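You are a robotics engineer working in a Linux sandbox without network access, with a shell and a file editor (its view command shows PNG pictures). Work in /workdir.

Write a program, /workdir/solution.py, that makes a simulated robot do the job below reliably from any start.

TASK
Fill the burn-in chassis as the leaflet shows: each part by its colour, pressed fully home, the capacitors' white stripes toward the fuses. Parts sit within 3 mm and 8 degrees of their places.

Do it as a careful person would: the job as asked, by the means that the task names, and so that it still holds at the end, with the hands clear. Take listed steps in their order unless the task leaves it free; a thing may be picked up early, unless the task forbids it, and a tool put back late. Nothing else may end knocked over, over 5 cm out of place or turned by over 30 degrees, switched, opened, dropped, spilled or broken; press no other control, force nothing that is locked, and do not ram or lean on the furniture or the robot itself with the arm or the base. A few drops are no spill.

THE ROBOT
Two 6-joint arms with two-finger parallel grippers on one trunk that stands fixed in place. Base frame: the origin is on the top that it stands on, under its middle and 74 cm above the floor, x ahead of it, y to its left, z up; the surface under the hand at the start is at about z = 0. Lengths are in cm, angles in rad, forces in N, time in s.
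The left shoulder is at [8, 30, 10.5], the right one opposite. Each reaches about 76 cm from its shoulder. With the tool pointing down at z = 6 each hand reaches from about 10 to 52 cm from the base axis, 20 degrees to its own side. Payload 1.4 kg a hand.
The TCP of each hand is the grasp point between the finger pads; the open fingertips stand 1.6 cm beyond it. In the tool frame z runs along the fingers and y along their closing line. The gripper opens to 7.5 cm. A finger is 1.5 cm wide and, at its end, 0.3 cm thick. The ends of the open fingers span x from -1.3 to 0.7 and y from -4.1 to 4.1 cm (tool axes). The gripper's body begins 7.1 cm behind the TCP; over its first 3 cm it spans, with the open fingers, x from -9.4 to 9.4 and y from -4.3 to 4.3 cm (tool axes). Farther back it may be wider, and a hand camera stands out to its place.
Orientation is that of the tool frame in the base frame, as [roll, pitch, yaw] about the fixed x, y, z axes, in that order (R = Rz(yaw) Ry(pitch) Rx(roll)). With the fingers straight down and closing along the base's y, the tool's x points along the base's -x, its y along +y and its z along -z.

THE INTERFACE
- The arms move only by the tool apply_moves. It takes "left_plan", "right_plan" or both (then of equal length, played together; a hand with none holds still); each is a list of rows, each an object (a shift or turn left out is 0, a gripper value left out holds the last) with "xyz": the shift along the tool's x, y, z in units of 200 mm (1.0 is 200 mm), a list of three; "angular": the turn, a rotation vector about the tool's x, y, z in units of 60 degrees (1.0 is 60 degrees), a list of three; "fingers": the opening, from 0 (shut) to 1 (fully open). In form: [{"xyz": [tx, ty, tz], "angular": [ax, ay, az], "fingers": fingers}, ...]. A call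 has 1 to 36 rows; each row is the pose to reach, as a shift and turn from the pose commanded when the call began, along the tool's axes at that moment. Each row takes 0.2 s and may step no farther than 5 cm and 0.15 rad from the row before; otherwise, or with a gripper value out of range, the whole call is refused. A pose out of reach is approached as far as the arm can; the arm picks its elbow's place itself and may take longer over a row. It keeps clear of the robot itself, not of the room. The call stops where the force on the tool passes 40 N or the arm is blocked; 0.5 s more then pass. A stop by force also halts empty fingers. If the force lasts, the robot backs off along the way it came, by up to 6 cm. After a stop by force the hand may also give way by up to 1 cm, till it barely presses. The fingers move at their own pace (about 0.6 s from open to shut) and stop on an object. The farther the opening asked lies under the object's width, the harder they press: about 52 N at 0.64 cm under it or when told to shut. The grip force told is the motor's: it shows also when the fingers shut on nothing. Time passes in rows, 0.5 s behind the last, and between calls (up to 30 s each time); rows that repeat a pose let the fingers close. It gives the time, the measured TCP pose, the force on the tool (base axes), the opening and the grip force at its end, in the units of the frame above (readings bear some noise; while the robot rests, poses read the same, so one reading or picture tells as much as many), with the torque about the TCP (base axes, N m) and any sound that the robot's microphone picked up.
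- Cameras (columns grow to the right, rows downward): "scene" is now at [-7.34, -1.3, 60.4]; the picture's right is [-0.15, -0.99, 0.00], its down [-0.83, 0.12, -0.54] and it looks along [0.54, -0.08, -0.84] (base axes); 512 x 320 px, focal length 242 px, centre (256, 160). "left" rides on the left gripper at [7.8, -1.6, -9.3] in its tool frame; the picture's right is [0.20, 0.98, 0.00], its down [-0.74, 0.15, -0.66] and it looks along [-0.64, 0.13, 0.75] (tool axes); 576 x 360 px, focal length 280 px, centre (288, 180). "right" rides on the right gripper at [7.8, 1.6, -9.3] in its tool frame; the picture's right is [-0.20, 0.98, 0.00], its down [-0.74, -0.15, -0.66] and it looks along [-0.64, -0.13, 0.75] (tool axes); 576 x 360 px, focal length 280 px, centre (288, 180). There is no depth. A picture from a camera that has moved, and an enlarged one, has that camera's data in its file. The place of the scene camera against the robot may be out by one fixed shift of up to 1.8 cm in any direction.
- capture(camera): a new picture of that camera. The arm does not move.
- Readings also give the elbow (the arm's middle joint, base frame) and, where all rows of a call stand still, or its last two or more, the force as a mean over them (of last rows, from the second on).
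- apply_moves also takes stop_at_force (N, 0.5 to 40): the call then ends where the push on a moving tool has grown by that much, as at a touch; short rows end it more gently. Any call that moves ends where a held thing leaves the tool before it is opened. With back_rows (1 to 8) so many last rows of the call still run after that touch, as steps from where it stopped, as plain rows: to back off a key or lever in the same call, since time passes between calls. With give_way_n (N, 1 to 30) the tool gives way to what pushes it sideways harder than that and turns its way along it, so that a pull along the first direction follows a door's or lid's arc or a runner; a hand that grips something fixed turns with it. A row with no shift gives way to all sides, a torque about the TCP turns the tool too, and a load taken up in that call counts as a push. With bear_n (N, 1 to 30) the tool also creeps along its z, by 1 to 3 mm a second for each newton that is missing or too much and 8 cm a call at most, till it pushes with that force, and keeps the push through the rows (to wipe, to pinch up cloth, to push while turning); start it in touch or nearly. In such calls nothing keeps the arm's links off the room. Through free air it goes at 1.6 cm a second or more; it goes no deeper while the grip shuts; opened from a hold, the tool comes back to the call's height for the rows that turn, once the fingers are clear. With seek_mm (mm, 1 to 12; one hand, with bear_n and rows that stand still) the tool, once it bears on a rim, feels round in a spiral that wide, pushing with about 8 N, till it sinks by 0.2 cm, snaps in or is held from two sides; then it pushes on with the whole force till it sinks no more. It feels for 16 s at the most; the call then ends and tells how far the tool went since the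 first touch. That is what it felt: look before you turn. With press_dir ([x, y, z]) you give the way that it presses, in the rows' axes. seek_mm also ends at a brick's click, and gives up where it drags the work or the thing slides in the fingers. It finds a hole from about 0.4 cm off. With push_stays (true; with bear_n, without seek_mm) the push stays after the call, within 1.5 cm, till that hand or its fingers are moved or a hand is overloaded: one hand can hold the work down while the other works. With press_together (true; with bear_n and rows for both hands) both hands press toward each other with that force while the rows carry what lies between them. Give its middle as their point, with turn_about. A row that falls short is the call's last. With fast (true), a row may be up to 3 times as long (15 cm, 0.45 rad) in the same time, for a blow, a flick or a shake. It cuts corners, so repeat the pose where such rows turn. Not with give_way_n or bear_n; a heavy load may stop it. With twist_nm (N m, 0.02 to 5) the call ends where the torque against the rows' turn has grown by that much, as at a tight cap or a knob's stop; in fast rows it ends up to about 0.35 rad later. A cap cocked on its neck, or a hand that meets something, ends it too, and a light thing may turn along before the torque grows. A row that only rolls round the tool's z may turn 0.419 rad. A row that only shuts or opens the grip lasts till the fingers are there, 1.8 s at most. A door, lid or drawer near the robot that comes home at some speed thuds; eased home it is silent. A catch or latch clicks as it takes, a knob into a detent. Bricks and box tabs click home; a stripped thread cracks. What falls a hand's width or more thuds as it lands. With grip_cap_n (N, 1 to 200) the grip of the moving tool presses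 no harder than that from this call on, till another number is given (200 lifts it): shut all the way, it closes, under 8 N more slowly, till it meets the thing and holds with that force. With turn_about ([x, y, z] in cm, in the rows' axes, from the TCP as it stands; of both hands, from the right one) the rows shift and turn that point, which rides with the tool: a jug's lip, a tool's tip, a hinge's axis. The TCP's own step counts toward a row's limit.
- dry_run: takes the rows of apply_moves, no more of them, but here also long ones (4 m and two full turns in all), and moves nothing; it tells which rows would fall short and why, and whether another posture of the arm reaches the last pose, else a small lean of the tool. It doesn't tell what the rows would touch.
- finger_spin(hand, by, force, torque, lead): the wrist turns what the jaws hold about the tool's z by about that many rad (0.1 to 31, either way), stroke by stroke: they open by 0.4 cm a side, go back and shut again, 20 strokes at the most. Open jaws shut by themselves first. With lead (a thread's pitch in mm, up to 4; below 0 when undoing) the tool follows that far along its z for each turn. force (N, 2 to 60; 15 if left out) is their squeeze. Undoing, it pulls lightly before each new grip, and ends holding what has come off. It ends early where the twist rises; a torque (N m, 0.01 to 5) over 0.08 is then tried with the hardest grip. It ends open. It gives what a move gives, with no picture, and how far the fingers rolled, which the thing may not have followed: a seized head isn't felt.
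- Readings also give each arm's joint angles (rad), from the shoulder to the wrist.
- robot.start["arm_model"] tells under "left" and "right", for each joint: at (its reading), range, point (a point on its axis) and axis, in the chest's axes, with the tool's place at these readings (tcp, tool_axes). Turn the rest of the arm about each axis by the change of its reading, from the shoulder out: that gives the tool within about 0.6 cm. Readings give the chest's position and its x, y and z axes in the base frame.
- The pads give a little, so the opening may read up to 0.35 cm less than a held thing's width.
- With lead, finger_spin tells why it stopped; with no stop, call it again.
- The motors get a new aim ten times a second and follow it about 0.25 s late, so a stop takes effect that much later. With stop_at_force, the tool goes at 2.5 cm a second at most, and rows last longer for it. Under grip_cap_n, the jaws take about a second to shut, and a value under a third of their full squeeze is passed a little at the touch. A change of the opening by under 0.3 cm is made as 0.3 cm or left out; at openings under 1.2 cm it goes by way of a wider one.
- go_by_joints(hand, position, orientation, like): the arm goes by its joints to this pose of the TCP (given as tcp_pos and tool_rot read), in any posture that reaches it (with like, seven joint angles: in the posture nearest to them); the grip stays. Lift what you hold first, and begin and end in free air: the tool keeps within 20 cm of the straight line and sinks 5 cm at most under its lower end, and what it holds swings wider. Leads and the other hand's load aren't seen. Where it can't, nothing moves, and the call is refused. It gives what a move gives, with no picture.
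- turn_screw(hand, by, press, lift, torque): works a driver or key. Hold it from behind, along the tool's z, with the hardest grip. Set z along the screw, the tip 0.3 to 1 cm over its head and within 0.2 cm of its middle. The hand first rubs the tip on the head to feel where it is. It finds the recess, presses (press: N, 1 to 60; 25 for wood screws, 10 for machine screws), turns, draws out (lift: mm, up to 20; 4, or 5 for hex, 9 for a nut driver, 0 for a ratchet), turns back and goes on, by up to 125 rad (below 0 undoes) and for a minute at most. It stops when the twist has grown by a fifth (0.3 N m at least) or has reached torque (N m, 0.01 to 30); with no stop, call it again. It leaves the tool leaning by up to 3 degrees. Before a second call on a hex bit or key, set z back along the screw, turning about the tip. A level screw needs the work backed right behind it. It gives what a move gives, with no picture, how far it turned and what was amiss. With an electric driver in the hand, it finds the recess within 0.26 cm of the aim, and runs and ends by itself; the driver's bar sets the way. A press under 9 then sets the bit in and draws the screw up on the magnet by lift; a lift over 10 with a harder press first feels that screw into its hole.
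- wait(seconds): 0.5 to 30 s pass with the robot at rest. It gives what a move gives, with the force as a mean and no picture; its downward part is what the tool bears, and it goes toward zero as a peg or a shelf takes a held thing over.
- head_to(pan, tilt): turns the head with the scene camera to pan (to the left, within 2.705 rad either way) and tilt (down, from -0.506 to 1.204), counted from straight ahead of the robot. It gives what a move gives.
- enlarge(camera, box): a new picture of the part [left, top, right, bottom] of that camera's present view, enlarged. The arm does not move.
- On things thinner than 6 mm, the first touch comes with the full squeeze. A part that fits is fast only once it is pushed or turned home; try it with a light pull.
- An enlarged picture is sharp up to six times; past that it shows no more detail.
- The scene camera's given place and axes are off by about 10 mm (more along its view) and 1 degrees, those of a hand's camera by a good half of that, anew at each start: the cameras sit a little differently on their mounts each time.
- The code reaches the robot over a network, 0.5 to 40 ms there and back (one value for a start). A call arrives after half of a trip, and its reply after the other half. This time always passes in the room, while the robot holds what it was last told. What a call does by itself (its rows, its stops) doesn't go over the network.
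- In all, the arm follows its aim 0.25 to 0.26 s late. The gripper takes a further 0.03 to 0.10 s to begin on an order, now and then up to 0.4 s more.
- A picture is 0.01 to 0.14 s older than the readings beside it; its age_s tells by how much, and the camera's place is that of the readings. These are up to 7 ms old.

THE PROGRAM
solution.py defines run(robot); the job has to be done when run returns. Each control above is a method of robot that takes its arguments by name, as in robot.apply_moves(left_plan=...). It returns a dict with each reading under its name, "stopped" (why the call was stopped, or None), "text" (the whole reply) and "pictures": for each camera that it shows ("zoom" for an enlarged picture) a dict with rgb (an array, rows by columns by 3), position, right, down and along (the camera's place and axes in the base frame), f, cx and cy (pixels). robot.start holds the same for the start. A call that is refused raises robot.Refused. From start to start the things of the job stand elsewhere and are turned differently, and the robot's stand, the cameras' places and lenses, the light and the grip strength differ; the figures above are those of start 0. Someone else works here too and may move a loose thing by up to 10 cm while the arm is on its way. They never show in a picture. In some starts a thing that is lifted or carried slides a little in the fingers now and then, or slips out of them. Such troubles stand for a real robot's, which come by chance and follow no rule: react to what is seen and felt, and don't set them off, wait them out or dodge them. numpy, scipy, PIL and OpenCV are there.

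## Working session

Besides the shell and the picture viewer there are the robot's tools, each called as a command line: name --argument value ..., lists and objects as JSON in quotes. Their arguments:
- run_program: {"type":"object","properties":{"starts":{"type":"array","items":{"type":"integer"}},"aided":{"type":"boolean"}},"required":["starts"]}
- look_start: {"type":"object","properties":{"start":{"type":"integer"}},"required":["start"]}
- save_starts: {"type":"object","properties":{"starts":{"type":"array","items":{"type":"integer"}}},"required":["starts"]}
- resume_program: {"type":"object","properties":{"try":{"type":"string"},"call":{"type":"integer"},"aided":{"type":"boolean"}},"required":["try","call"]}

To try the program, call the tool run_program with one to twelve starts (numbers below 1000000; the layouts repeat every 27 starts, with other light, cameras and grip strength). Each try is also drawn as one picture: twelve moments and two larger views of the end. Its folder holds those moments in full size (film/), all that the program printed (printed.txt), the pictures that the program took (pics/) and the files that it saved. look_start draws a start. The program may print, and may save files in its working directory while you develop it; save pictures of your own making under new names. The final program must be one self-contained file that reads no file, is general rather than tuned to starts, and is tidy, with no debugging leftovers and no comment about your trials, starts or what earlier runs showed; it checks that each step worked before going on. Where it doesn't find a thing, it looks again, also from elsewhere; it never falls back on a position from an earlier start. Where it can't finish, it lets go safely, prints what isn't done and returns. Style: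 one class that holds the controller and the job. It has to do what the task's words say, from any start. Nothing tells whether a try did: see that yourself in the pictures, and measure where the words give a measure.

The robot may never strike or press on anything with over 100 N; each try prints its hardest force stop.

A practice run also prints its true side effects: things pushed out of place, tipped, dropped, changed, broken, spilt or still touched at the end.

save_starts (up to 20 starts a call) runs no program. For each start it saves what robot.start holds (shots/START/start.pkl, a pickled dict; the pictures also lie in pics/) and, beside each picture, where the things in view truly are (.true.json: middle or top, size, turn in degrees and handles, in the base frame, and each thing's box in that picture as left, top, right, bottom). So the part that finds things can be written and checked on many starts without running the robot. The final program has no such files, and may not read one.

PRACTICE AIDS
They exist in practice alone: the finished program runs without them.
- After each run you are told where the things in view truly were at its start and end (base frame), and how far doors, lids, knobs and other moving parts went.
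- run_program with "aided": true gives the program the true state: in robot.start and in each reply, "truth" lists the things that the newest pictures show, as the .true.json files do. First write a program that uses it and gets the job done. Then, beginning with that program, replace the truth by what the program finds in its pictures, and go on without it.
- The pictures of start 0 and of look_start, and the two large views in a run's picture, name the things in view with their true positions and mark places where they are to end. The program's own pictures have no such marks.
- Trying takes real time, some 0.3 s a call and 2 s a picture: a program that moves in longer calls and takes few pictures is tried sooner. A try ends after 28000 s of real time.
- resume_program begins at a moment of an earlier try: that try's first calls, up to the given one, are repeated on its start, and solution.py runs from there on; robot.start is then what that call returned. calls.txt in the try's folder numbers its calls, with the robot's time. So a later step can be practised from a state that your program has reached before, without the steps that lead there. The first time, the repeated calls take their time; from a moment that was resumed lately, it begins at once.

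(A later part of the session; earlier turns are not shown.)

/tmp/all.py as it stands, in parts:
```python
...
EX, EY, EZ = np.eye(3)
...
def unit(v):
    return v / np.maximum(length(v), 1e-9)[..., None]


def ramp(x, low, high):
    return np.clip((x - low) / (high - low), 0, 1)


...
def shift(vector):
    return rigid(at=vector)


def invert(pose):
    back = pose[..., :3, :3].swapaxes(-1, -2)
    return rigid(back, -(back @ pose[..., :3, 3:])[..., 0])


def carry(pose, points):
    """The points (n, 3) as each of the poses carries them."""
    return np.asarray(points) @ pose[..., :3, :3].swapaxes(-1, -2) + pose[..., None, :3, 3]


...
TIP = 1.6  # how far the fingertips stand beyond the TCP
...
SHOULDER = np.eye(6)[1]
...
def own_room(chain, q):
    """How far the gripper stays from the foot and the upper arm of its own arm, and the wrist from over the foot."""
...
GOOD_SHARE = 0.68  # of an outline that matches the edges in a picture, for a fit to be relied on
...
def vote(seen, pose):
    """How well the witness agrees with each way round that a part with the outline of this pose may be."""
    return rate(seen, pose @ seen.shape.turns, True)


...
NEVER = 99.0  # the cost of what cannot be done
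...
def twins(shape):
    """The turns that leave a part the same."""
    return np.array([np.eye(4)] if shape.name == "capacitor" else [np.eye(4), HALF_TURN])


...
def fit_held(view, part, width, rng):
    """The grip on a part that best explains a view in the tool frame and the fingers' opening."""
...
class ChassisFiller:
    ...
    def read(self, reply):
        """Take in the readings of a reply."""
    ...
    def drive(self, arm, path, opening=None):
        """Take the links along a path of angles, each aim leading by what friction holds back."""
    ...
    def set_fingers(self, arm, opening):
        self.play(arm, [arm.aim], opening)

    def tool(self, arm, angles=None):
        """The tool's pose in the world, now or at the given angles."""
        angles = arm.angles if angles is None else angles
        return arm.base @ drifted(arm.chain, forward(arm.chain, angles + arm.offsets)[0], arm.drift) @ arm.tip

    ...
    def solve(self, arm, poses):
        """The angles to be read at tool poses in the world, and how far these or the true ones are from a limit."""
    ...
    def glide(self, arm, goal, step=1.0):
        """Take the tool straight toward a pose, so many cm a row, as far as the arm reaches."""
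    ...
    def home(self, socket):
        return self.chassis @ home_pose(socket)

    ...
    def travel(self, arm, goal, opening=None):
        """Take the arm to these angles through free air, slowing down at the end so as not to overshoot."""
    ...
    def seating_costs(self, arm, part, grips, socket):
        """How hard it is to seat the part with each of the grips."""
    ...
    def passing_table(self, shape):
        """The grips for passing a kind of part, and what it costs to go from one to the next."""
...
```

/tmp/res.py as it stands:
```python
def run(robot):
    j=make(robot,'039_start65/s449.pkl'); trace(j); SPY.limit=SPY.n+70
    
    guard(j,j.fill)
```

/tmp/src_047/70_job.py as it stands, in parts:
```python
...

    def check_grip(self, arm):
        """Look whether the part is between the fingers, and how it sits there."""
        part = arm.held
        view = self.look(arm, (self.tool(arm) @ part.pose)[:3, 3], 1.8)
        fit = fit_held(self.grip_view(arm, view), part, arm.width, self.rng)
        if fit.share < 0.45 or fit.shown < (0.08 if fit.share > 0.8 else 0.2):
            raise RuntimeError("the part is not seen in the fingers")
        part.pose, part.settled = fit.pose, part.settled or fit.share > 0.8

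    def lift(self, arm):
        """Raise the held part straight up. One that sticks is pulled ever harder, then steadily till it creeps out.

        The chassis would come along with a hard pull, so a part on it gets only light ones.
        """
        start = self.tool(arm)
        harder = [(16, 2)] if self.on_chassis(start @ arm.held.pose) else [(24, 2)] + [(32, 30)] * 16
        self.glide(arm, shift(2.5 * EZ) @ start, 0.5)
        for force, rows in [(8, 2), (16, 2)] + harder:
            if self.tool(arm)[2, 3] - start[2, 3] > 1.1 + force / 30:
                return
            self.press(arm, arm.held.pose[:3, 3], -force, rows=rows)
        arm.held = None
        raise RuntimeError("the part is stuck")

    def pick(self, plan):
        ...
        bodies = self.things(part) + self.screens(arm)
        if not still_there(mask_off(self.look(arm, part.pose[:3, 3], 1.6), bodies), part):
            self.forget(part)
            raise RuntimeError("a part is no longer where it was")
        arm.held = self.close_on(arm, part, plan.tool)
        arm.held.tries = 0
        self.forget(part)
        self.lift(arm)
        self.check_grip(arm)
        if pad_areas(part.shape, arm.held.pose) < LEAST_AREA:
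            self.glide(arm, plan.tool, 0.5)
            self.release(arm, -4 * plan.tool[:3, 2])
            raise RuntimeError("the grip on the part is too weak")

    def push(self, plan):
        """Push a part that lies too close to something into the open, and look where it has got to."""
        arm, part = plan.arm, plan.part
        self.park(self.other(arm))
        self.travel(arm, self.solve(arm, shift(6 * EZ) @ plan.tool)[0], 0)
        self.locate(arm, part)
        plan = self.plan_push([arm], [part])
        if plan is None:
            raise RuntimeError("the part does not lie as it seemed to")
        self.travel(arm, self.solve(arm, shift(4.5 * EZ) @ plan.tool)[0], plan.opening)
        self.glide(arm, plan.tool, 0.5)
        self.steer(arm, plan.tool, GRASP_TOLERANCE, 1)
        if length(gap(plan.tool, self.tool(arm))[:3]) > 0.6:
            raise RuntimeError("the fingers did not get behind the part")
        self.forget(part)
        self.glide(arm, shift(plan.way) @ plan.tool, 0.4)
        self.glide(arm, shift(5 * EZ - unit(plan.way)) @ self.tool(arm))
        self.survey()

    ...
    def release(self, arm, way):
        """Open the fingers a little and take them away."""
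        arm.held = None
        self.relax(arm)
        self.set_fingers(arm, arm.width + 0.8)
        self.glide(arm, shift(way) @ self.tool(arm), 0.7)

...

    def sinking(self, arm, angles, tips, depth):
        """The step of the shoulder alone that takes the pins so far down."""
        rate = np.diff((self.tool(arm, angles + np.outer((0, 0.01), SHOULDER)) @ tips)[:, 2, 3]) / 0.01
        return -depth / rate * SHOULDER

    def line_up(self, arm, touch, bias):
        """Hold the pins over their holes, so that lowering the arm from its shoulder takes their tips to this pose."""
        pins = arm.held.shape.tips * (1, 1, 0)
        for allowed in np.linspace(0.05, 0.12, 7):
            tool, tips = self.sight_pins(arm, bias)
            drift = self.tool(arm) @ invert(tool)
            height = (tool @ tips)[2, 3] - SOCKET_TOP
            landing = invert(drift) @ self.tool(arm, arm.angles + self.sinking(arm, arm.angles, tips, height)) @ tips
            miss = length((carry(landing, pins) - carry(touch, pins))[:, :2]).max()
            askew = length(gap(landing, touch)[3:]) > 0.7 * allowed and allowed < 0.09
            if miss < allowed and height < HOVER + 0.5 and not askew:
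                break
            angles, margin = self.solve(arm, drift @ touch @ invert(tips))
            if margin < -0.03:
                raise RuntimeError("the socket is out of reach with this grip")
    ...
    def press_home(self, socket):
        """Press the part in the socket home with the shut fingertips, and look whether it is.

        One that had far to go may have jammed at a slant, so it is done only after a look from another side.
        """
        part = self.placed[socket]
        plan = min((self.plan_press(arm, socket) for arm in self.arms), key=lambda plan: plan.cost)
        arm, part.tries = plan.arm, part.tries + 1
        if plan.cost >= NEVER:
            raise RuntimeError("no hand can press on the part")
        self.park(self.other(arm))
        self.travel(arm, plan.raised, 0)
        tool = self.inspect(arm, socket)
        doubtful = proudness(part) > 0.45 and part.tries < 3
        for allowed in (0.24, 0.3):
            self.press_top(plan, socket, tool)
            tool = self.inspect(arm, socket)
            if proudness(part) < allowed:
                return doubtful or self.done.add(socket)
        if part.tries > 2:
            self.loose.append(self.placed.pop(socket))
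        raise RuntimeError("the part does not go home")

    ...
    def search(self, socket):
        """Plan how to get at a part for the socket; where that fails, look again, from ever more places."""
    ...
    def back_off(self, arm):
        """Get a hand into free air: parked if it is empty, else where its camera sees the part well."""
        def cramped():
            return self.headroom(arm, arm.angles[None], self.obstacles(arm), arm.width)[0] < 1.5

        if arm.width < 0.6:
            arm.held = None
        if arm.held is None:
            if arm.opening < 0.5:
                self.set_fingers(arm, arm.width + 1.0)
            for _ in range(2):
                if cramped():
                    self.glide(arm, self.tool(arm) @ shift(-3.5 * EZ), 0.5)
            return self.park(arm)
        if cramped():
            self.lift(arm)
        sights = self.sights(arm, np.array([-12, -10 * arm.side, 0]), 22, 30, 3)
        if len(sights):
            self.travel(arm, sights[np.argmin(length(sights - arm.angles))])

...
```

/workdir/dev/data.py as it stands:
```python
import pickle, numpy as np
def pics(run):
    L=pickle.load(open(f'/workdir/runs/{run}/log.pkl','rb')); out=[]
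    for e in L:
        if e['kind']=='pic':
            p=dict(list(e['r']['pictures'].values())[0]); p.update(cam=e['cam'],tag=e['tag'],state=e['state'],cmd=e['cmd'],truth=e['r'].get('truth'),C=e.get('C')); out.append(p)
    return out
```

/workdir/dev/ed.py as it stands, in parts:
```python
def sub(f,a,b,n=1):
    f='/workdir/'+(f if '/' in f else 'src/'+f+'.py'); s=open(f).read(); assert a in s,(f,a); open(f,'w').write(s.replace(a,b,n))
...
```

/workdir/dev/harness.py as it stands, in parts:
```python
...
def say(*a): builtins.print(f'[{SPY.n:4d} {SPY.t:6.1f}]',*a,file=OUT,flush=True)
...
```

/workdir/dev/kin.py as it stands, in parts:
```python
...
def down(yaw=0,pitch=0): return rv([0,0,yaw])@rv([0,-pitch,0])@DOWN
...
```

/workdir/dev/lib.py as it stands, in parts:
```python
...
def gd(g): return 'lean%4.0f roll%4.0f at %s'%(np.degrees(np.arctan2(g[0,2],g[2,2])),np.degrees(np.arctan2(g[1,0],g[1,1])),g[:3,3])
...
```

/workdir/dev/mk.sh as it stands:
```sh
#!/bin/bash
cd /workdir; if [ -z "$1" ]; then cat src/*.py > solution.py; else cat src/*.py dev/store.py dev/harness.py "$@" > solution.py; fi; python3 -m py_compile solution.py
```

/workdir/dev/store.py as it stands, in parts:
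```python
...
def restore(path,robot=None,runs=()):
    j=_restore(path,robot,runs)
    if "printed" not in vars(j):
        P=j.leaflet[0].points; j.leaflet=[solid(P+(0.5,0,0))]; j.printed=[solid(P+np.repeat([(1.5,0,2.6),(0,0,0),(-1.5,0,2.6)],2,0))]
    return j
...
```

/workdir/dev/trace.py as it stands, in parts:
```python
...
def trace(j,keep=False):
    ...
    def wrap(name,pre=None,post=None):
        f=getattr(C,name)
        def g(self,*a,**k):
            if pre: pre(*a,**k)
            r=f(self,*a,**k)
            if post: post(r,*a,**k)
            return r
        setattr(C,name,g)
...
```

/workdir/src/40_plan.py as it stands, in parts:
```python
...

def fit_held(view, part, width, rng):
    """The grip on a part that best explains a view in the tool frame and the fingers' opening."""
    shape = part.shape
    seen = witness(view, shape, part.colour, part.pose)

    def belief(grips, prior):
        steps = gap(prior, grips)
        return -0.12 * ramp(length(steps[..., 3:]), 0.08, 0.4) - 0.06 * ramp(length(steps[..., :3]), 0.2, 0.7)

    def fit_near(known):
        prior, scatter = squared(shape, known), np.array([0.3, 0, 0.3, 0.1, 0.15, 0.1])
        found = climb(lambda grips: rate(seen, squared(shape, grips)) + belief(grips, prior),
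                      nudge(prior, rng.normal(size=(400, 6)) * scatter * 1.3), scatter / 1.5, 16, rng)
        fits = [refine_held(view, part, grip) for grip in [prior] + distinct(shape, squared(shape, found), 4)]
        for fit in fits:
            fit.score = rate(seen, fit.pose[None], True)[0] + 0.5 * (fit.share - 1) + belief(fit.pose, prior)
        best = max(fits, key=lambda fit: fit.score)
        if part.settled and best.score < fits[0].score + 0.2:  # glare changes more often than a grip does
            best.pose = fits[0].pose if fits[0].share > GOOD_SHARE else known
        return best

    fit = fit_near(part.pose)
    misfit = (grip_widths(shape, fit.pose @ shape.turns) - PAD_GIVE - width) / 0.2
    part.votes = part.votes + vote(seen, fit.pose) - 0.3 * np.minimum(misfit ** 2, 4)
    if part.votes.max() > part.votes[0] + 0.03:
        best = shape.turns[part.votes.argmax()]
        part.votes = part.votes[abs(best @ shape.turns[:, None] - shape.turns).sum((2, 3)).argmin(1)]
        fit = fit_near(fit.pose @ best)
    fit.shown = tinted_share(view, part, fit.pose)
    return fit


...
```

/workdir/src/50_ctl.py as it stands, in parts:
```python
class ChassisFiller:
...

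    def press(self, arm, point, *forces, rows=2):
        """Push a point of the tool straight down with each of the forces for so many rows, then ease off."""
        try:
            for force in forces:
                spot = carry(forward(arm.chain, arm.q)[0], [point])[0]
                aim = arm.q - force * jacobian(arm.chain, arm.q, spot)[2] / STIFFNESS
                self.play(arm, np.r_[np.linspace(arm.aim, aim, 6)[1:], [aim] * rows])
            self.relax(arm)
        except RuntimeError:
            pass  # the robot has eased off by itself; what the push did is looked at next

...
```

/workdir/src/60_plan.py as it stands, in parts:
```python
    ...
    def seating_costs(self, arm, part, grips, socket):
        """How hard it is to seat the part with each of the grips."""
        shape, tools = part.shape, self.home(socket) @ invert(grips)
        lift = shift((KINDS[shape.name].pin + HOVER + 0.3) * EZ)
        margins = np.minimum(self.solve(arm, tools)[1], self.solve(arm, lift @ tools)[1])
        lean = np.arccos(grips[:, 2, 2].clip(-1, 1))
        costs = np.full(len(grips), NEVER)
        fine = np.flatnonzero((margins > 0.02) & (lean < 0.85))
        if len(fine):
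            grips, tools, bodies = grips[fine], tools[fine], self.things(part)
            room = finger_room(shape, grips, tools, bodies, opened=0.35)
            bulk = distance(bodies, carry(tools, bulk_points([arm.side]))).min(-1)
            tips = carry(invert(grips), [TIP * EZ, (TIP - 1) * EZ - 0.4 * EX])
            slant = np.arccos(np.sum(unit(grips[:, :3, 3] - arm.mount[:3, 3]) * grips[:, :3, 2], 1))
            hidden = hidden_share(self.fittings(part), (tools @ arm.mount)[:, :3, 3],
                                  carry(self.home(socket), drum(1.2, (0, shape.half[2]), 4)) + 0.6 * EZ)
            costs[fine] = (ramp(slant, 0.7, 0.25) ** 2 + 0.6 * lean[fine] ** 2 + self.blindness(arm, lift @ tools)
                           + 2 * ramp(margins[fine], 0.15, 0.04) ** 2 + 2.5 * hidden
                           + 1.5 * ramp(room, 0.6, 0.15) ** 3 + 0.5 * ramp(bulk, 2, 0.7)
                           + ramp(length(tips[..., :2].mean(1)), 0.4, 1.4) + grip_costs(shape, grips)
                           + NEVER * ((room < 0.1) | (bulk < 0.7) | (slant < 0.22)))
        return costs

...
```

```bash
cd /workdir && sed -n 496,580p runs/047_start151/out.txt | cut -c1-200; ls runs/047_start151/*.pkl | tr '\n' ' '
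```

```text
[1070 1451.1] survey 0
[1070 1451.1] look_closer [ 8. 22.  1.]
[1072 1455.0] look_closer [  8. -22.   1.]
[1075 1461.1] look_closer [ 8. 36.  1.]
[1078 1467.0] look_closer [  8. -36.   1.]
[1082 1472.8] PICK F4 right blue [-10.46 -32.9    1.39] cost 4.80  lean  75 roll 180 at [0.49 0.   1.43] tilt 14 open 4.6
[1084 1478.8]   located blue fuse [-10.28 -32.74   1.57] [ 1.    0.04 -0.04] m 1.30 err [ 0.1  -0.12  0.25]
[1092 1489.5]   closed right w 2.99 lean  45 roll  -0 at [-0.34  0.    1.51] miss [-0.01 -0.01 -0.13]
[1094 1491.4]   held lean  47 roll   0 at [-0.51 -0.01  1.61] score -0.41 share 0.86 shown 0.31 moved 0.24
[1094 1491.4]        err [ 0.03 -0.1   0.02]
[1094 1491.4] SEAT F4 right lean  47 roll   0 at [-0.51 -0.01  1.61]
[1096 1498.6]   !! apply_moves None ["right hand out of reach, approached as far as the arm can: row 3 (row 3: the arm would meet the robot's body; short by 0.3 cm and 0.07 rad)"]
[1098 1500.0] ** Setback: the arm fell short
[1102 1505.7]   held lean  48 roll  -0 at [-0.48 -0.02  1.56] score 1.10 share 0.91 shown 1.00 moved 0.08
[1102 1505.7]        err [ 0.1  -0.12 -0.12]
[1102 1505.7] SEAT F4 right lean  48 roll  -0 at [-0.48 -0.02  1.56]
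[1103 1512.3]   !! apply_moves None ["right hand out of reach, approached as far as the arm can: row 27 (row 27: the arm would meet the robot's body; short by 1.6 cm and 0.035 rad)"]
[1105 1513.7] ** Setback: the arm fell short
[1109 1520.4]   held lean  47 roll  -0 at [-0.5  -0.02  1.6 ] score 1.02 share 0.98 shown 1.00 moved 0.06
[1109 1520.4]        err [ 0.18 -0.1  -0.26]
[1109 1520.4] SEAT F4 right lean  47 roll  -0 at [-0.5  -0.02  1.6 ]
[1110 1525.2]   !! apply_moves None ["right hand out of reach, approached as far as the arm can: row 18 (row 18: the arm would meet the robot's body; short by 1.1 cm and 0.07 rad)"]
[1112 1526.6] ** Setback: the arm fell short
[1116 1533.7]   held lean  47 roll  -0 at [-0.51 -0.02  1.6 ] score 1.08 share 0.94 shown 1.00 moved 0.02
[1116 1533.7]        err [ 0.05 -0.03 -0.18]
[1116 1533.7] SEAT F4 right lean  47 roll  -0 at [-0.51 -0.02  1.6 ]
[1117 1540.5]   !! apply_moves None ["right hand out of reach, approached as far as the arm can: row 28 (row 28: the arm would meet the robot's body; short by 1.5 cm and 0.07 rad)"]
[1119 1541.9] ** Setback: the arm fell short
[1122 1548.5] PUT right
[1135 1562.7] survey 1
[1135 1562.7] PICK F4 right blue [  9.06 -32.35   1.52] cost 4.67  lean  90 roll 180 at [0.5 0.  1.1] tilt 4 open 4.6
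[1137 1569.3]   located blue fuse [  9.09 -32.62   1.52] [ 0.87  0.49 -0.08] m 1.34 err [-0.   -0.13  0.17]
[1145 1579.1]   closed right w 3.01 lean  90 roll   0 at [0.48 0.   1.29] miss [ 0.02 -0.19 -0.19]
[1147 1581.1]   held lean  88 roll  -1 at [ 0.46 -0.01  1.4 ] score 1.12 share 0.72 shown 0.92 moved 0.17
[1147 1581.1]        err [-0.09 -0.17  0.06]
[1147 1581.1] PASS right cost 4.01
[1147 1581.1]   meeting [ 1.42 -0.37  0.57 -0.3  -0.68  2.69] lean 180 roll  90 at [-0.    0.    1.57] room 0.59
[1149 1586.2]   held lean  89 roll  -1 at [ 0.48 -0.    1.37] score 1.07 share 0.73 shown 0.94 moved 0.05
[1149 1586.2]        err [ 0.02 -0.02 -0.17]
[1151 1591.8]   offered [-0.04 -0.08  0.16 -0.12  2.01  1.21]
[1157 1599.5]   closed left w 0.83 lean-180 roll  90 at [-0.    0.    1.45] miss [-0.02  0.08  0.13]
[1161 1603.5]   held lean-178 roll  90 at [-0.04 -0.    1.48] score 0.44 share 0.88 shown 0.83 moved 0.10
[1161 1603.5]        err [-0.04 -0.22  0.04]
[1162 1607.7] PASS left cost 2.92
[1162 1607.7]   meeting [-0.6  -0.39  1.14 -2.41  0.86 -0.71] lean  36 roll 180 at [0.66 0.   1.36] room 0.58
[1164 1613.2]   held lean 179 roll  90 at [-0.05  0.    1.52] score 0.30 share 0.86 shown 0.68 moved 0.13
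[1164 1613.2]        err [ 0.28 -0.13  0.06]
[1166 1617.7]   offered [-0.2   0.13 -0.06  0.05 -0.1  -0.03]
[1172 1625.2]   closed right w 2.99 lean  36 roll-180 at [0.78 0.   1.33] miss [-0.12 -0.03  0.03]
[1176 1629.2]   held lean  34 roll-180 at [ 0.78 -0.01  1.39] score 0.90 share 0.62 shown 0.93 moved 0.12
[1176 1629.2]        err [ 0.14 -0.02  0.09]
[1177 1634.2] SEAT F4 right lean  34 roll-180 at [ 0.78 -0.01  1.39]
[1180 1638.4]   held lean  35 roll   0 at [ 0.81 -0.    1.33] score 1.01 share 0.45 shown 0.90 moved 0.10
[1180 1638.4] ** Setback: the part is not seen in the fingers
[1184 1646.2]   held lean  34 roll   0 at [ 0.76 -0.02  1.43] score 1.03 share 0.81 shown 0.96 moved 0.05
[1184 1646.2]        err [ 0.06 -0.05  0.  ]
[1184 1646.2] SEAT F4 right lean  34 roll   0 at [ 0.76 -0.02  1.43]
[1187 1652.5]   held lean  34 roll   0 at [ 0.76 -0.02  1.43] score 1.02 share 0.45 shown 0.90 moved 0.00
[1187 1652.5]        err [ 0.34 -0.03  0.08]
[1191 1654.9]   held lean  34 roll   0 at [ 0.76 -0.02  1.43] score 0.98 share 0.46 shown 0.90 moved 0.00
[1191 1654.9]        err [ 0.26 -0.06  0.04]
[1191 1654.9]     pins [-1.28 -0.75  8.05 -0.02  0.62 -0.25] grip [ 0.76 -0.02  1.43] err [ 0.28 -0.    0.  ]
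[1195 1657.0]   held lean  34 roll   0 at [ 0.76 -0.02  1.43] score 1.09 share 0.83 shown 0.89 moved 0.00
[1195 1657.0]        err [ 0.28 -0.04  0.08]
[1195 1657.0]     pins [ 0.44  0.47  4.56  0.38 -1.15 -0.07] grip [ 0.76 -0.02  1.43] err [0.3  0.01 0.06]
[1199 1659.2]   held lean  34 roll   0 at [ 0.76 -0.02  1.43] score 0.99 share 0.52 shown 0.89 moved 0.00
[1199 1659.2]        err [ 0.21 -0.02  0.09]
[1199 1659.2]     pins [ 1.43  0.08  7.65  0.62 -2.05 -0.12] grip [ 0.76 -0.02  1.43] err [ 0.27 -0.04  0.06]
[1203 1661.3]   held lean  34 roll   0 at [ 0.76 -0.02  1.43] score 1.12 share 0.87 shown 0.89 moved 0.00
[1203 1661.3]        err [0.23 0.11 0.09]
[1203 1661.3]     pins [ 1.51  0.66  7.59  0.98 -2.02 -0.51] grip [ 0.76 -0.02  1.43] err [0.28 0.01 0.06]
[1204 1663.8]   press (16,)
[1205 1665.3]   !! apply_moves None ["right hand out of reach, approached as far as the arm can: row 5 (row 5: the arm would meet the robot's body; short by 0.5 cm and 0.017 rad)"]
[1209 1666.8]   held lean  34 roll   0 at [ 0.76 -0.02  1.43] score 0.96 share 0.51 shown 0.90 moved 0.00
[1209 1666.8]        err [0.19 0.03 0.06]
[1209 1666.8]     pins [ 2.41 -0.03 -4.92 -0.05  0.92 -0.25] grip [ 0.76 -0.02  1.43] err [ 0.26 -0.03  0.01]
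[1209 1666.8]   press (21, 27, 33)
[1210 1668.4]   !! apply_moves None ["right hand out of reach, approached as far as the arm can: row 4 (row 4: the arm would meet the robot's body; short by 0.9 cm and 0.035 rad)"]
[1215 1673.0] PRESS F4
[1217 1675.8]   proud 0.74 lean 0.5 right tilt 8 err [ 0.09 -0.03 -0.56]
[1219 1678.7]   press (np.float64(22.0), np.float64(32.93474012962153))
[1221 1682.5]       F [ 1.8  0.2 22.4]
[1224 1684.7]   proud 0.14 lean 1.1 right tilt 8 err [ 0.09 -0.03 -0.06]
[1224 1684.7] again F4 err [ 0.09 -0.03 -0.06]
[1224 1684.7] PRESS F4
runs/047_start151/end.pkl runs/047_start151/s100.pkl runs/047_start151/s1026.pkl runs/047_start151/s1030.pkl runs/047_start151/s1033.pkl runs/047_start151/s1037.pkl runs/047_start151/s1048.pkl runs/047_start151/s1052.pkl runs/047_start151/s1057.pkl runs/047_start151/s1082.pkl runs/047_start151/s1094.pkl runs/047_start151/s1098.pkl runs/047_start151/s1102.pkl runs/047_start151/s1105.pkl runs/047_start151/s1109.pkl runs/047_start151/s1112.pkl runs/047_start151/s1116.pkl runs/047_start151/s1119.pkl runs/047_start151/s1122.pkl runs/047_start151/s1135.pkl runs/047_start151/s1147.pkl runs/047_start151/s1162.pkl runs/047_start151/s1177.pkl runs/047_start151/s1180.pkl runs/047_start151/s1184.pkl runs/047_start151/s1215.pkl runs/047_start151/s1224.pkl runs/047_start151/s124.pkl runs/047_start151/s135.pkl runs/047_start151/s147.pkl runs/047_start151/s179.pkl runs/047_start151/s190.pkl runs/047_start151/s201.pkl runs/047_start151/s204.pkl runs/047_start151/s213.pkl runs/047_start151/s225.pkl runs/047_start151/s241.pkl runs/047_start151/s282.pkl runs/047_start151/s293.pkl runs/047_start151/s305.pkl runs/047_start151/s321.pkl runs/047_start151/s337.pkl runs/047_start151/s365.pkl runs/047_start151/s376.pkl runs/047_start151/s390.pkl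 runs/047_start151/s406.pkl runs/047_start151/s423.pkl runs/047_start151/s433.pkl runs/047_start151/s447.pkl runs/047_start151/s462.pkl runs/047_start151/s486.pkl runs/047_start151/s497.pkl runs/047_start151/s508.pkl runs/047_start151/s522.pkl runs/047_start151/s535.pkl runs/047_start151/s563.pkl runs/047_start151/s583.pkl runs/047_start151/s594.pkl runs/047_start151/s605.pkl runs/047_start151/s609.pkl runs/047_start151/s636.pkl runs/047_start151/s647.pkl runs/047_start151/s654.pkl runs/047_start151/s663.pkl runs/047_start151/s678.pkl runs/047_start151/s690.pkl runs/047_start151/s705.pkl runs/047_start151/s720.pkl runs/047_start151/s73.pkl runs/047_start151/s757.pkl runs/047_start151/s768.pkl runs/047_start151/s781.pkl runs/047_start151/s816.pkl runs/047_start151/s827.pkl runs/047_start151/s841.pkl runs/047_start151/s85.pkl runs/047_start151/s861.pkl runs/047_start151/s870.pkl runs/047_start151/s880.pkl runs/047_start151/s907.pkl runs/047_start151/s918.pkl runs/047_start151/s935.pkl runs/047_start151/s937.pkl runs/047_start151/s947.pkl runs/047_start151/s959.pkl runs/047_start151/s974.pkl runs/047_start151/s988.pkl runs/047_start151/vis.pkl 
```

```bash
cd /workdir && cat > dev/t58.py <<'EOF'
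exec(open('/workdir/dev/lib.py').read())
j=restore('047_start151/s1094.pkl')
arm=j.arms[1]; part=arm.held
print(j.chassis[:3,3], (invert(arm.base)@j.chassis)[:3,3])
for socket in ('F4','F3'):
    sv=j.placed.pop(socket,None)
    table=j.passing_table(part.shape)
    for a in j.arms:
      for tw in twins(part.shape):
        g=table.grips@tw
        c=j.seating_costs(a,part,g,socket)
        q=j.solve(a,j.home(socket)@invert(g))[0]
        own=own_room(a.chain,q); own2=own_room(a.chain,j.solve(a,shift(3.4*EZ)@j.home(socket)@invert(g))[0])
        for i in np.argsort(c)[:12]:
            if c[i]<NEVER: print(socket,a.name,gd(g[i]),'cost %.2f own %.1f %.1f'%(c[i],own[i],own2[i]),q[i])
    if sv: j.placed[socket]=sv
EOF
python3 dev/t58.py; cat dev/store.py | head -60
```

```text
[-0.01 -0.03 -0.  ] [ 32.31 -21.13  -0.09]
F4 right lean   0 roll -90 at [0.   0.   1.02] cost 0.00 own 8.9 9.6 [ 1.04 -0.59  0.87 -0.28 -0.03  2.58]
F4 right lean   0 roll  90 at [0.   0.   1.02] cost 0.00 own 8.5 9.0 [ 1.44 -0.53  0.82 -0.28 -0.02 -0.15]
F4 right lean   0 roll  90 at [0.   0.   1.57] cost 0.04 own 8.6 9.1 [ 1.44 -0.54  0.8  -0.26 -0.02 -0.15]
F4 right lean   0 roll -90 at [0.   0.   1.57] cost 0.04 own 9.0 9.7 [ 1.04 -0.6   0.85 -0.26 -0.03  2.58]
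F4 right lean  18 roll  90 at [0.35 0.   1.52] cost 0.15 own 8.3 9.0 [ 1.2  -0.6   0.83 -0.26 -0.33 -0.39]
F4 right lean  18 roll -90 at [0.35 0.   1.52] cost 0.22 own 9.3 9.9 [ 1.29 -0.56  0.8  -0.18  0.27  2.85]
F4 right lean   0 roll   0 at [0.   0.   1.02] cost 0.25 own 2.7 2.9 [ 1.22 -0.4   0.7  -0.29 -0.03  1.19]
F4 right lean  18 roll  90 at [0.35 0.   0.97] cost 0.31 own 8.3 8.9 [ 1.21 -0.6   0.85 -0.29 -0.33 -0.38]
F4 right lean  18 roll -90 at [0.35 0.   0.97] cost 0.38 own 9.3 9.8 [ 1.28 -0.56  0.82 -0.2   0.27  2.84]
F4 right lean -18 roll -90 at [-0.35  0.    0.97] cost 0.54 own 8.7 9.2 [ 0.81 -0.51  0.89 -0.3  -0.34  2.35]
F4 right lean  36 roll  90 at [0.66 0.   1.36] cost 0.55 own 8.3 8.8 [ 0.95 -0.55  0.84 -0.19 -0.63 -0.68]
F4 right lean -18 roll -90 at [-0.35  0.    1.52] cost 0.56 own 8.7 9.2 [ 0.81 -0.51  0.87 -0.27 -0.33  2.34]
F4 right lean   0 roll  90 at [0.   0.   1.02] cost 0.00 own 8.5 9.0 [ 1.44 -0.53  0.82 -0.28 -0.02 -0.15]
F4 right lean   0 roll -90 at [0.   0.   1.02] cost 0.00 own 8.9 9.6 [ 1.04 -0.59  0.87 -0.28 -0.03  2.58]
F4 right lean   0 roll -90 at [0.   0.   1.57] cost 0.04 own 9.0 9.7 [ 1.04 -0.6   0.85 -0.26 -0.03  2.58]
F4 right lean   0 roll  90 at [0.   0.   1.57] cost 0.04 own 8.6 9.1 [ 1.44 -0.54  0.8  -0.26 -0.02 -0.15]
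F4 right lean  18 roll  90 at [0.35 0.   1.52] cost 0.15 own 8.3 9.0 [ 1.2  -0.6   0.83 -0.26 -0.33 -0.39]
F4 right lean  18 roll -90 at [0.35 0.   1.52] cost 0.22 own 9.3 9.9 [ 1.29 -0.56  0.8  -0.18  0.27  2.85]
F4 right lean   0 roll  -0 at [0.   0.   1.02] cost 0.25 own 2.7 2.9 [ 1.22 -0.4   0.7  -0.29 -0.03  1.19]
F4 right lean  18 roll  90 at [0.35 0.   0.97] cost 0.31 own 8.3 8.9 [ 1.21 -0.6   0.85 -0.29 -0.33 -0.38]
F4 right lean  18 roll -90 at [0.35 0.   0.97] cost 0.38 own 9.3 9.8 [ 1.28 -0.56  0.82 -0.2   0.27  2.84]
F4 right lean -18 roll -90 at [-0.35  0.    0.97] cost 0.54 own 8.7 9.2 [ 0.81 -0.51  0.89 -0.3  -0.34  2.35]
F4 right lean  36 roll  90 at [0.66 0.   1.36] cost 0.55 own 8.3 8.8 [ 0.95 -0.55  0.84 -0.19 -0.63 -0.68]
F4 right lean -18 roll  90 at [-0.35  0.    1.52] cost 0.56 own 8.8 9.0 [ 1.63 -0.38  0.75 -0.2   0.25  0.06]
F3 right lean   0 roll -90 at [0.   0.   1.02] cost 0.00 own 8.3 8.9 [ 1.29 -0.57  0.86 -0.29 -0.04  2.84]
F3 right lean   0 roll  90 at [0.   0.   1.02] cost 0.00 own 9.6 9.9 [ 1.64 -0.44  0.73 -0.29 -0.02  0.05]
F3 right lean   0 roll  90 at [0.   0.   1.57] cost 0.04 own 9.7 9.9 [ 1.64 -0.44  0.72 -0.27 -0.02  0.05]
F3 right lean   0 roll -90 at [0.   0.   1.57] cost 0.04 own 8.4 9.0 [ 1.29 -0.58  0.84 -0.26 -0.04  2.84]
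F3 right lean  18 roll  90 at [0.35 0.   1.52] cost 0.15 own 9.5 10.0 [ 1.44 -0.57  0.81 -0.35 -0.31 -0.14]
F3 right lean   0 roll   0 at [0.   0.   1.02] cost 0.25 own 3.6 3.8 [ 1.42 -0.36  0.66 -0.29 -0.03  1.39]
F3 right lean  18 roll  90 at [0.35 0.   0.97] cost 0.31 own 9.5 9.9 [ 1.45 -0.57  0.83 -0.37 -0.31 -0.13]
F3 right lean -18 roll -90 at [-0.35  0.    0.97] cost 0.54 own 8.5 8.4 [ 1.06 -0.56  0.94 -0.37 -0.35  2.61]
F3 right lean  36 roll  90 at [0.66 0.   1.36] cost 0.55 own 8.9 9.4 [ 1.2  -0.61  0.88 -0.36 -0.64 -0.37]
F3 right lean -18 roll -90 at [-0.35  0.    1.52] cost 0.56 own 8.5 8.5 [ 1.05 -0.57  0.92 -0.34 -0.35  2.6 ]
F3 right lean -18 roll  90 at [-0.35  0.    1.52] cost 0.56 own 8.4 8.5 [ 1.8  -0.25  0.61 -0.15  0.21  0.23]
F3 right lean   0 roll   0 at [0.   0.   1.57] cost 0.64 own 3.6 3.8 [ 1.42 -0.36  0.64 -0.27 -0.03  1.39]
F3 right lean   0 roll  90 at [0.   0.   1.02] cost 0.00 own 9.6 9.9 [ 1.64 -0.44  0.73 -0.29 -0.02  0.05]
F3 right lean   0 roll -90 at [0.   0.   1.02] cost 0.00 own 8.3 8.9 [ 1.29 -0.57  0.86 -0.29 -0.04  2.84]
F3 right lean   0 roll -90 at [0.   0.   1.57] cost 0.04 own 8.4 9.0 [ 1.29 -0.58  0.84 -0.26 -0.04  2.84]
F3 right lean   0 roll  90 at [0.   0.   1.57] cost 0.04 own 9.7 9.9 [ 1.64 -0.44  0.72 -0.27 -0.02  0.05]
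F3 right lean  18 roll  90 at [0.35 0.   1.52] cost 0.15 own 9.5 10.0 [ 1.44 -0.57  0.81 -0.35 -0.31 -0.14]
F3 right lean   0 roll  -0 at [0.   0.   1.02] cost 0.25 own 3.6 3.8 [ 1.42 -0.36  0.66 -0.29 -0.03  1.39]
F3 right lean  18 roll  90 at [0.35 0.   0.97] cost 0.31 own 9.5 9.9 [ 1.45 -0.57  0.83 -0.37 -0.31 -0.13]
F3 right lean -18 roll -90 at [-0.35  0.    0.97] cost 0.54 own 8.5 8.4 [ 1.06 -0.56  0.94 -0.37 -0.35  2.61]
F3 right lean  36 roll  90 at [0.66 0.   1.36] cost 0.55 own 8.9 9.4 [ 1.2  -0.61  0.88 -0.36 -0.64 -0.37]
F3 right lean -18 roll  90 at [-0.35  0.    1.52] cost 0.56 own 8.4 8.5 [ 1.8  -0.25  0.61 -0.15  0.21  0.23]
F3 right lean -18 roll -90 at [-0.35  0.    1.52] cost 0.56 own 8.5 8.5 [ 1.05 -0.57  0.92 -0.34 -0.35  2.6 ]
F3 right lean   0 roll  -0 at [0.   0.   1.57] cost 0.64 own 3.6 3.8 [ 1.42 -0.36  0.64 -0.27 -0.03  1.39]


# ---- dev: compact pickles; views are rebuilt from the pictures of the runs in RUNS
import pickle,glob,json,zlib,io,functools
RUNS=[]
@functools.lru_cache(8)
def _index(run):
    calls=[int(l.split()[0]) for l in open(f'/workdir/runs/{run}/calls.txt') if l.split()[-1] in('enlarge','capture')]
    fs=sorted((f for f in glob.glob(f'/workdir/runs/{run}/pics/*.png') if not f.split('/')[-1].startswith('000')),key=lambda f:int(f.split('/')[-1].split('_')[0]))
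    return dict(zip(calls[len(calls)-len(fs):],fs))
def _view(n,pose,gains,depth):
    f=next(_index(r)[n] for r in RUNS if n in _index(r)); p=json.load(open(f[:-4]+'.json')); p['rgb']=cv2.imread(f)[...,::-1]
    v=_make_view(p,pose,gains); v.n=n; v.gains=gains
    v.depth=cv2.resize(np.frombuffer(zlib.decompress(depth),np.float16).reshape(v.size[::-1]//2).astype(np.float32),tuple(v.size),interpolation=cv2.INTER_NEAREST); return v
def _witness(view,name,colour,pose): return None
def _shape(name): return SHAPES[name]
_make_view=make_view; _mkwitness=witness
class Pk(pickle.Pickler):
    def persistent_id(s,o):
        if type(o) is Record:
            d=vars(o)
            if 'hsv' in d: return ('_view',(o.n,o.pose,o.gains,zlib.compress(o.depth[::2,::2].astype(np.float16).tobytes(),1)))
            if 'pieces' in d and o.name in SHAPES: return ('_shape',(o.name,))
class Un(pickle.Unpickler):
    def persistent_load(s,p): return globals()[p[0]](*p[1])
def pack(o): b=io.BytesIO(); Pk(b,4).dump(o); return b.getvalue()
def unpack(b): return Un(io.BytesIO(b)).load()
def records(run):
    RUNS[:]=[run]; f=open(f'/workdir/runs/{run}/vis.pkl','rb')
    while True:
        try: yield pickle.load(f)
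        except EOFError: return
def restore(path,robot=None,runs=()):
    j=_restore(path,robot,runs)
    if "printed" not in vars(j):
        P=j.leaflet[0].points; j.leaflet=[solid(P+(0.5,0,0))]; j.printed=[solid(P+np.repeat([(1.5,0,2.6),(0,0,0),(-1.5,0,2.6)],2,0))]
    return j
def _restore(path,robot=None,runs=()):
    RUNS[:]=[path.split('/')[0],*runs]; j=ChassisFiller.__new__(ChassisFiller); j.__dict__.update(unpack(open('/workdir/runs/'+path,'rb').read())); j.robot=robot; return j
```

```bash
cd /workdir && cat dev/trace.py dev/full.py dev/res.sh dev/ed.py | cut -c1-260
```

```text
# ---- dev tracing of the whole job
def gd(g): return 'lean%4.0f roll%4.0f at %s'%(np.degrees(np.arctan2(g[0,2],g[2,2])),np.degrees(np.arctan2(g[1,0],g[1,1])),g[:3,3])
def truth_of(part,pose,j):
    if not SPY.truth: return ''
    org=j.__dict__.get('_org')
    c=[t for t in SPY.truth if part.colour in t['name'] and part.shape.name in t['name']]
    if not c or org is None: return ''
    k=KINDS[part.shape.name]; mid=carry(pose,[[0,0,k.pin/2]])[0]+org
    P=np.array([t['centre'] for t in c],float); return 'err %s'%(mid-P[length(P-mid).argmin()])
def trace(j,keep=False):
    C=ChassisFiller; G=globals()
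    def wrap(name,pre=None,post=None):
        f=getattr(C,name)
        def g(self,*a,**k):
            if pre: pre(*a,**k)
            r=f(self,*a,**k)
            if post: post(r,*a,**k)
            return r
        setattr(C,name,g)
    def wrapf(name,post):
        f=G[name]
        def g(*a,**k):
            r=f(*a,**k); post(r,*a,**k); return r
        G[name]=g
    def record(name):
        f=G[name]
        def g(*a,**k):
            args=pack([x for x in a if not isinstance(x,np.random.Generator)]); r=f(*a,**k)
            out=r.pose if hasattr(r,'pose') else r
            note(name,args=args,out=out,truth=SPY.truth,org=j.__dict__.get('_org'),tools=[j.tool(x) for x in j.arms],widths=[x.width for x in j.arms]); return r
        G[name]=g
    for name in ('fit_held','fit_offered','recognise','fit_seated'): record(name)
    def org():
        c=invert(j.stand)[:2,3]; cand=np.array([(37.5,-6),(37.5,-11),(37.5,-16),(32.5,-21),(32.5,-11),(32.5,-16),(32.5,-6),(37.5,-21)]); j._org=np.r_[cand[length(cand-c).argmin()],0]
    wrap('find_chassis',post=lambda r:org())
    wrap('prepare',post=lambda r:say('prepared',[(p.colour[:3],p.shape.name[:3],'%.2f'%(p.merit/p.shape.area)) for p in j.loose]))
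    wrap('survey',post=lambda r:say('survey',len(j.loose)))
    wrap('look_closer',pre=lambda p:say('look_closer',p))
    def ck(tag):
        j._c=j.__dict__.get('_c',0)+1; dump(j,f's{SPY.n}.pkl'); return tag
    wrap('pick',pre=lambda p:say(ck('PICK'),p.socket,p.arm.name,p.part.colour,p.part.pose[:3,3],'cost %.2f'%p.cost,'TIGHT'*int(p.tight),gd(p.grip),'tilt %.0f open %.1f'%(np.degrees(np.arccos(-p.tool[2,2])),p.opening)))
    wrap('push',pre=lambda p:say(ck('PUSH'),p.arm.name,p.part.colour,p.part.pose[:3,3],p.way,'cost %.2f open %.1f'%(p.cost,p.opening)))
    wrap('locate',post=lambda r,arm,p:say('  located',p.colour,p.shape.name,p.pose[:3,3],p.pose[:3,2],'m %.2f'%(p.merit/p.shape.area),truth_of(p,p.pose,j)))
    wrap('close_on',pre=lambda arm,p,tool:j.__dict__.update(_goal=(arm.name,tool)),post=lambda r,arm,p,tool:say('  closed',arm.name,'w %.2f'%arm.width,gd(r.pose),'miss',gap(np.eye(4),invert(tool)@j.tool(arm))[:3]))
    wrapf('fit_held',lambda r,view,p,w,rng:say('  held',gd(r.pose),'score %.2f share %.2f shown %.2f moved %.2f'%(r.score,r.share,r.shown,apart(p.shape,r.pose,p.pose))))
    wrap('check_grip',post=lambda r,arm:(lambda t:t and say('      ',t))(truth_of(arm.held,j.tool(arm)@arm.held.pose,j)))
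    wrap('hand_over',pre=lambda g,c:say(ck('PASS'),g.name,'cost %.2f'%c.min()))
    wrap('plan_meeting',post=lambda r,g,c:say('  meeting',r[0],gd(r[1]),'room %.2f'%hand_room(g.held.shape,g.held.pose[None],r[1][None])[0,0]))
    wrap('find_offered',post=lambda r,t:say('  offered',gap(j.tool(j.other(t))@j.other(t).held.pose,r)*[1,1,1,57,57,57]))
    wrap('seat',pre=lambda arm,s:say(ck('SEAT'),s,arm.name,gd(arm.held.pose)))
    def pins(r,arm,bias):
        P=r[0]@r[1]; s=min(SOCKETS,key=lambda s:length(P[:2,3]-j.home(s)[:2,3])); T=j.home(s)@shift(arm.held.shape.half[2]*EZ)
        say('    pins',gap(T,P)*[10,10,10,57,57,57],'grip',arm.held.pose[:3,3],truth_of(arm.held,r[0]@shift(bias)@arm.held.pose,j))
    wrap('sight_pins',post=pins)
    wrap('press',pre=lambda arm,p,*f,**k:say('  press',f))
    wrap('relax',pre=lambda arm:abs(arm.force[2])>9 and say('      F',arm.force))
    wrap('press_home',pre=lambda s:say(ck('PRESS'),s),post=lambda r,s:say('DONE' if s in j.done else 'again',s,truth_of(j.placed[s],j.home(s),j)))
    def insp(r,arm,s):
        p=j.placed[s]; say('  proud %.2f lean %.1f'%(proudness(p),np.degrees(np.arccos(-p.pose[2,2]))),arm.name,'tilt %.0f'%np.degrees(np.arccos(-r[2,2])),truth_of(p,j.home(s),j))
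    wrap('inspect',post=insp)
    wrap('put_down',pre=lambda arm:say(ck('PUT'),arm.name))
    wrap('recover',pre=lambda:ck('REC'))
    A=C.align; FC=G['fit_chassis']; L=[]
    def fc(view,rng,doubt):
        r=FC(view,rng,doubt); L.append((doubt,)+((int(r.matched),round(float(r.share),2)) if r else ())); return r
    G['fit_chassis']=fc
    def align(self,eye,view):
        L.clear(); c=self.chassis; p=view.pose; r=A(self,eye,view)
        if len(L)>1 or c is not self.chassis or not r: say('    align',eye.name,L,gap(np.eye(4),self.chassis)[[0,1,5]]*[1,1,57],[(t['centre'],t['yaw']) for t in SPY.truth or [] if 'chassis' in t['name']])
        note('align',view=view,prior=p,chassis=c,after=self.chassis,fits=list(L),eye=eye.name,truth=SPY.truth,org=j.__dict__.get('_org')); return r
    C.align=align
    def pr(*a):
        say('**',*a)
        if 'the fingers did not' in str(a[-1]) and 'behind' not in str(a[-1]):
            arm=j.arms[j._goal[0]=='right']; say('   miss',gap(np.eye(4),invert(j._goal[1])@j.tool(arm))*[1,1,1,57,57,57],'w %.2f'%arm.width,'F',arm.force)
    G['print']=pr
def run(robot):
    j=make(robot); trace(j); SPY.limit=LIMIT
    guard(j,j.work)
LIMIT=2400
#!/bin/bash
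# res.sh RUN N calls [python statements]
cat > /tmp/res.py <<E2
def run(robot):
    j=make(robot,'$1/s$2.pkl'); trace(j); SPY.limit=SPY.n+$3
    $4
    guard(j,j.fill)
E2
/workdir/dev/mk.sh dev/trace.py /tmp/res.py
def sub(f,a,b,n=1):
    f='/workdir/'+(f if '/' in f else 'src/'+f+'.py'); s=open(f).read(); assert a in s,(f,a); open(f,'w').write(s.replace(a,b,n))
def redef(f,name,new):
    """replace the def of this name (function or method) by new text"""
    import re
    f='/workdir/'+(f if '/' in f else 'src/'+f+'.py'); s=open(f).read(); m=re.search(r'^( *)def '+name+r'\(',s,re.M); assert m,(f,name)
    ind=len(m.group(1)); e=re.compile(r'\n+(?= {0,%d}\S)'%ind).search(s,m.end()); end=e.start() if e else len(s.rstrip('\n'))
    open(f,'w').write(s[:m.start()]+new.strip('\n')+s[end:])
```

```bash
cd /workdir && cat > /tmp/e.py <<'EOF'
exec(open('/workdir/dev/ed.py').read())
# (1) rising at the end of the reach
sub('50_ctl','''    def press(self, arm, point, *forces, rows=2):''','''    def sinking(self, arm, angles, tips, depth):
        """The step of the shoulder alone that takes what rides at the tips so far down."""
        rate = np.diff((self.tool(arm, angles + np.outer((0, 0.01), SHOULDER)) @ tips)[:, 2, 3]) / 0.01
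        return -depth / rate * SHOULDER

    def sink(self, arm, tips, depth, rows):
        """Lower what rides at the tips by so much, from the shoulder alone."""
        step = self.sinking(arm, arm.angles, tips, depth)
        self.drive(arm, np.linspace(arm.angles, arm.angles + step, rows + 1)[1:])

    def withdraw(self, arm, way, step=0.5):
        """Shift the tool by the way; if that leads up and out of reach, raise the arm from its shoulder instead."""
        goal = shift(way) @ self.tool(arm)
        if unit(way)[2] > 0.7 and self.solve(arm, goal)[1] < -0.04:
            self.sink(arm, np.eye(4), -way[2], int(way[2] / step) + 1)
        else:
            self.glide(arm, goal, step)

    def press(self, arm, point, *forces, rows=2):''')
s=open('/workdir/src/70_job.py').read()
import re
for name in ('sinking','sink'):
    m=re.search(r'    def '+name+r'\(.*?\n\n(?=    def )',s,re.S); s=s[:m.start()]+s[m.end():]
open('/workdir/src/70_job.py','w').write(s)
sub('70_job','self.glide(arm, shift(2.5 * EZ) @ start, 0.5)','self.withdraw(arm, 2.5 * EZ)')
sub('70_job','self.glide(arm, shift(5 * EZ - unit(plan.way)) @ self.tool(arm))','self.withdraw(arm, 5 * EZ - unit(plan.way), 1.0)')
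sub('70_job','self.glide(arm, shift(way) @ self.tool(arm), 0.7)','self.withdraw(arm, way, 0.7)')
sub('70_job','self.glide(arm, self.tool(arm) @ shift(-3.5 * EZ), 0.5)','self.withdraw(arm, -3.5 * self.tool(arm)[:3, 2])')
sub('70_job','''        self.travel(arm, plan.raised, 0)
''','''        if arm.opening > 0:
            self.set_fingers(arm, 0)
        if arm.width > 0.3:
            raise RuntimeError("the fingers are not clear of the part")
        self.travel(arm, plan.raised)
''')
# (2) held-part fit
sub('40_plan','''def fit_held(view, part, width, rng):
    """The grip on a part that best explains a view in the tool frame and the fingers' opening."""''','''def fit_held(view, part, width, rng, weight=1.0):
    """The grip on a part that best explains a view in the tool frame and the fingers' opening.

    The view has a vote of the given weight on which way round the part is.
    """''')
sub('40_plan','''        if part.settled and best.score < fits[0].score + 0.2:  # glare changes more often than a grip does
            best.pose = fits[0].pose if fits[0].share > GOOD_SHARE else known
''','''        convincing = best.score > fits[0].score + 0.2 and best.share > max(fits[0].share + 0.1, 0.6)
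        if part.settled and not convincing:  # glare changes more often than a grip does
            best.pose = fits[0].pose if fits[0].share > GOOD_SHARE else known
''')
sub('40_plan','part.votes = part.votes + vote(seen, fit.pose) - 0.3 * np.minimum(misfit ** 2, 4)','part.votes = part.votes + weight * (vote(seen, fit.pose) - 0.3 * np.minimum(misfit ** 2, 4))')
sub('70_job','def check_grip(self, arm):','def check_grip(self, arm, weight=1.0):')
sub('70_job','part, arm.width, self.rng)\n        if fit.share < 0.45 or','part, arm.width, self.rng, weight)\n        if fit.share < 0.45 - 0.15 * fit.shown or')
sub('70_job','''> 0.2:
            self.check_grip(arm)''','''> 0.2:
            self.check_grip(arm, 0)''')
# (3) own room when seating and pressing
sub('60_plan','''        margins = np.minimum(self.solve(arm, tools)[1], self.solve(arm, lift @ tools)[1])
''','''        angles, margins = self.solve(arm, np.array([tools, lift @ tools]))
        margins = margins.min(0)
''')
sub('60_plan','''            tips = carry(invert(grips), [TIP''','''            folded = own_room(arm.chain, angles[0, fine])
            tips = carry(invert(grips), [TIP''')
sub('60_plan','''+ 0.5 * ramp(bulk, 2, 0.7)
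''','''+ 0.5 * ramp(bulk, 2, 0.7) + ramp(folded, 2, -1) ** 2
''')
sub('60_plan','(bulk < 0.7) | (slant < 0.22)))','(bulk < 0.7) | (folded < -1) | (slant < 0.22)))')
sub('dev/trace.py',"lambda r,view,p,w,rng:say('  held'","lambda r,view,p,w,*a:say('  held'")
sub('dev/trace.py',"wrap('check_grip',post=lambda r,arm:","wrap('check_grip',post=lambda r,arm,*a:")
EOF
python3 /tmp/e.py && grep -n "def sink\|self.sink" src/*.py && awk 'length>120' src/*.py; grep -n "SEAT K3\|PRESS K3" runs/047_start139/out.txt; sed -n 1,40p dev/harness.py | cut -c1-220
```

```text
src/50_ctl.py:135:    def sinking(self, arm, angles, tips, depth):
src/50_ctl.py:140:    def sink(self, arm, tips, depth, rows):
src/50_ctl.py:142:        step = self.sinking(arm, arm.angles, tips, depth)
src/50_ctl.py:149:            self.sink(arm, np.eye(4), -way[2], int(way[2] / step) + 1)
src/70_job.py:194:            landing = invert(drift) @ self.tool(arm, arm.angles + self.sinking(arm, arm.angles, tips, height)) @ tips
src/70_job.py:202:            goal = self.tool(arm, angles - self.sinking(arm, angles, tips, HOVER)) @ tips
src/70_job.py:222:            self.sink(arm, tips, height + 0.7, 8)
src/70_job.py:228:                self.sink(arm, tips, -HOVER, 3)
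246:[ 554  777.1] SEAT K3 left lean  18 roll -90 at [ 0.47 -0.01  1.73]
289:[ 643  860.0] PRESS K3
1056:[1640 1804.5] PRESS K3


# ---- dev harness
import time,traceback,sys,os,copy,builtins
np.set_printoptions(suppress=True,linewidth=220,precision=2)
OUT=open('out.txt','w'); VIS=open('vis.pkl','wb')
class Halt(BaseException): pass
class Spy:
    def __init__(s,r): s._r=r; s.start=r.start; s.Refused=r.Refused; s.n=0; s.limit=10**6; s.last=r.start; s.t=r.start.get('time_s',0); s.truth=r.start.get('truth')
    def __getattr__(s,k):
        f=getattr(s._r,k)
        def g(**kw):
            if s.n>=s.limit: raise Halt()
            r=f(**kw); s.n+=1; s.last=r; s.t=r.get('time_s',s.t); s.truth=r.get('truth') or s.truth
            if r.get('stopped') or 'reach' in r['text'] or 'would' in r['text'] or 'sound' in r['text']: say('  !!',k,r.get('stopped'),[l[:150] for l in r['text'].split('\n') if 'row' in l and not r.get('stopped') or 'so
            return r
        return g
SPY=None
def say(*a): builtins.print(f'[{SPY.n:4d} {SPY.t:6.1f}]',*a,file=OUT,flush=True)
def make_view(picture,pose,gains):
    v=_make_view(picture,pose,gains); v.n=SPY.n; v.gains=gains; return v
def make(robot,state=None,runs=()):
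    global SPY
    SPY=Spy(robot)
    if state is None: return ChassisFiller(SPY)
    j=restore(state,SPY,runs); SPY.n=j.__dict__.pop('_n'); return j
def dump(j,name): open(name,'wb').write(pack({k:v for k,v in j.__dict__.items() if k!='robot'}|{'_n':SPY.n,'tables':{}}))
def note(kind,**k): pickle.dump((kind,SPY.n,pack(k)),VIS); VIS.flush()
def guard(j,f):
    try: f()
    except Halt: say('HALT')
    except Exception: say(traceback.format_exc()[-1200:])
    say('cpu %.0f'%time.process_time()); dump(j,'end.pkl')
```

```bash
cd /workdir && dev/res.sh 047_start139 554 170 "pass"
```

```text
(no output)
```

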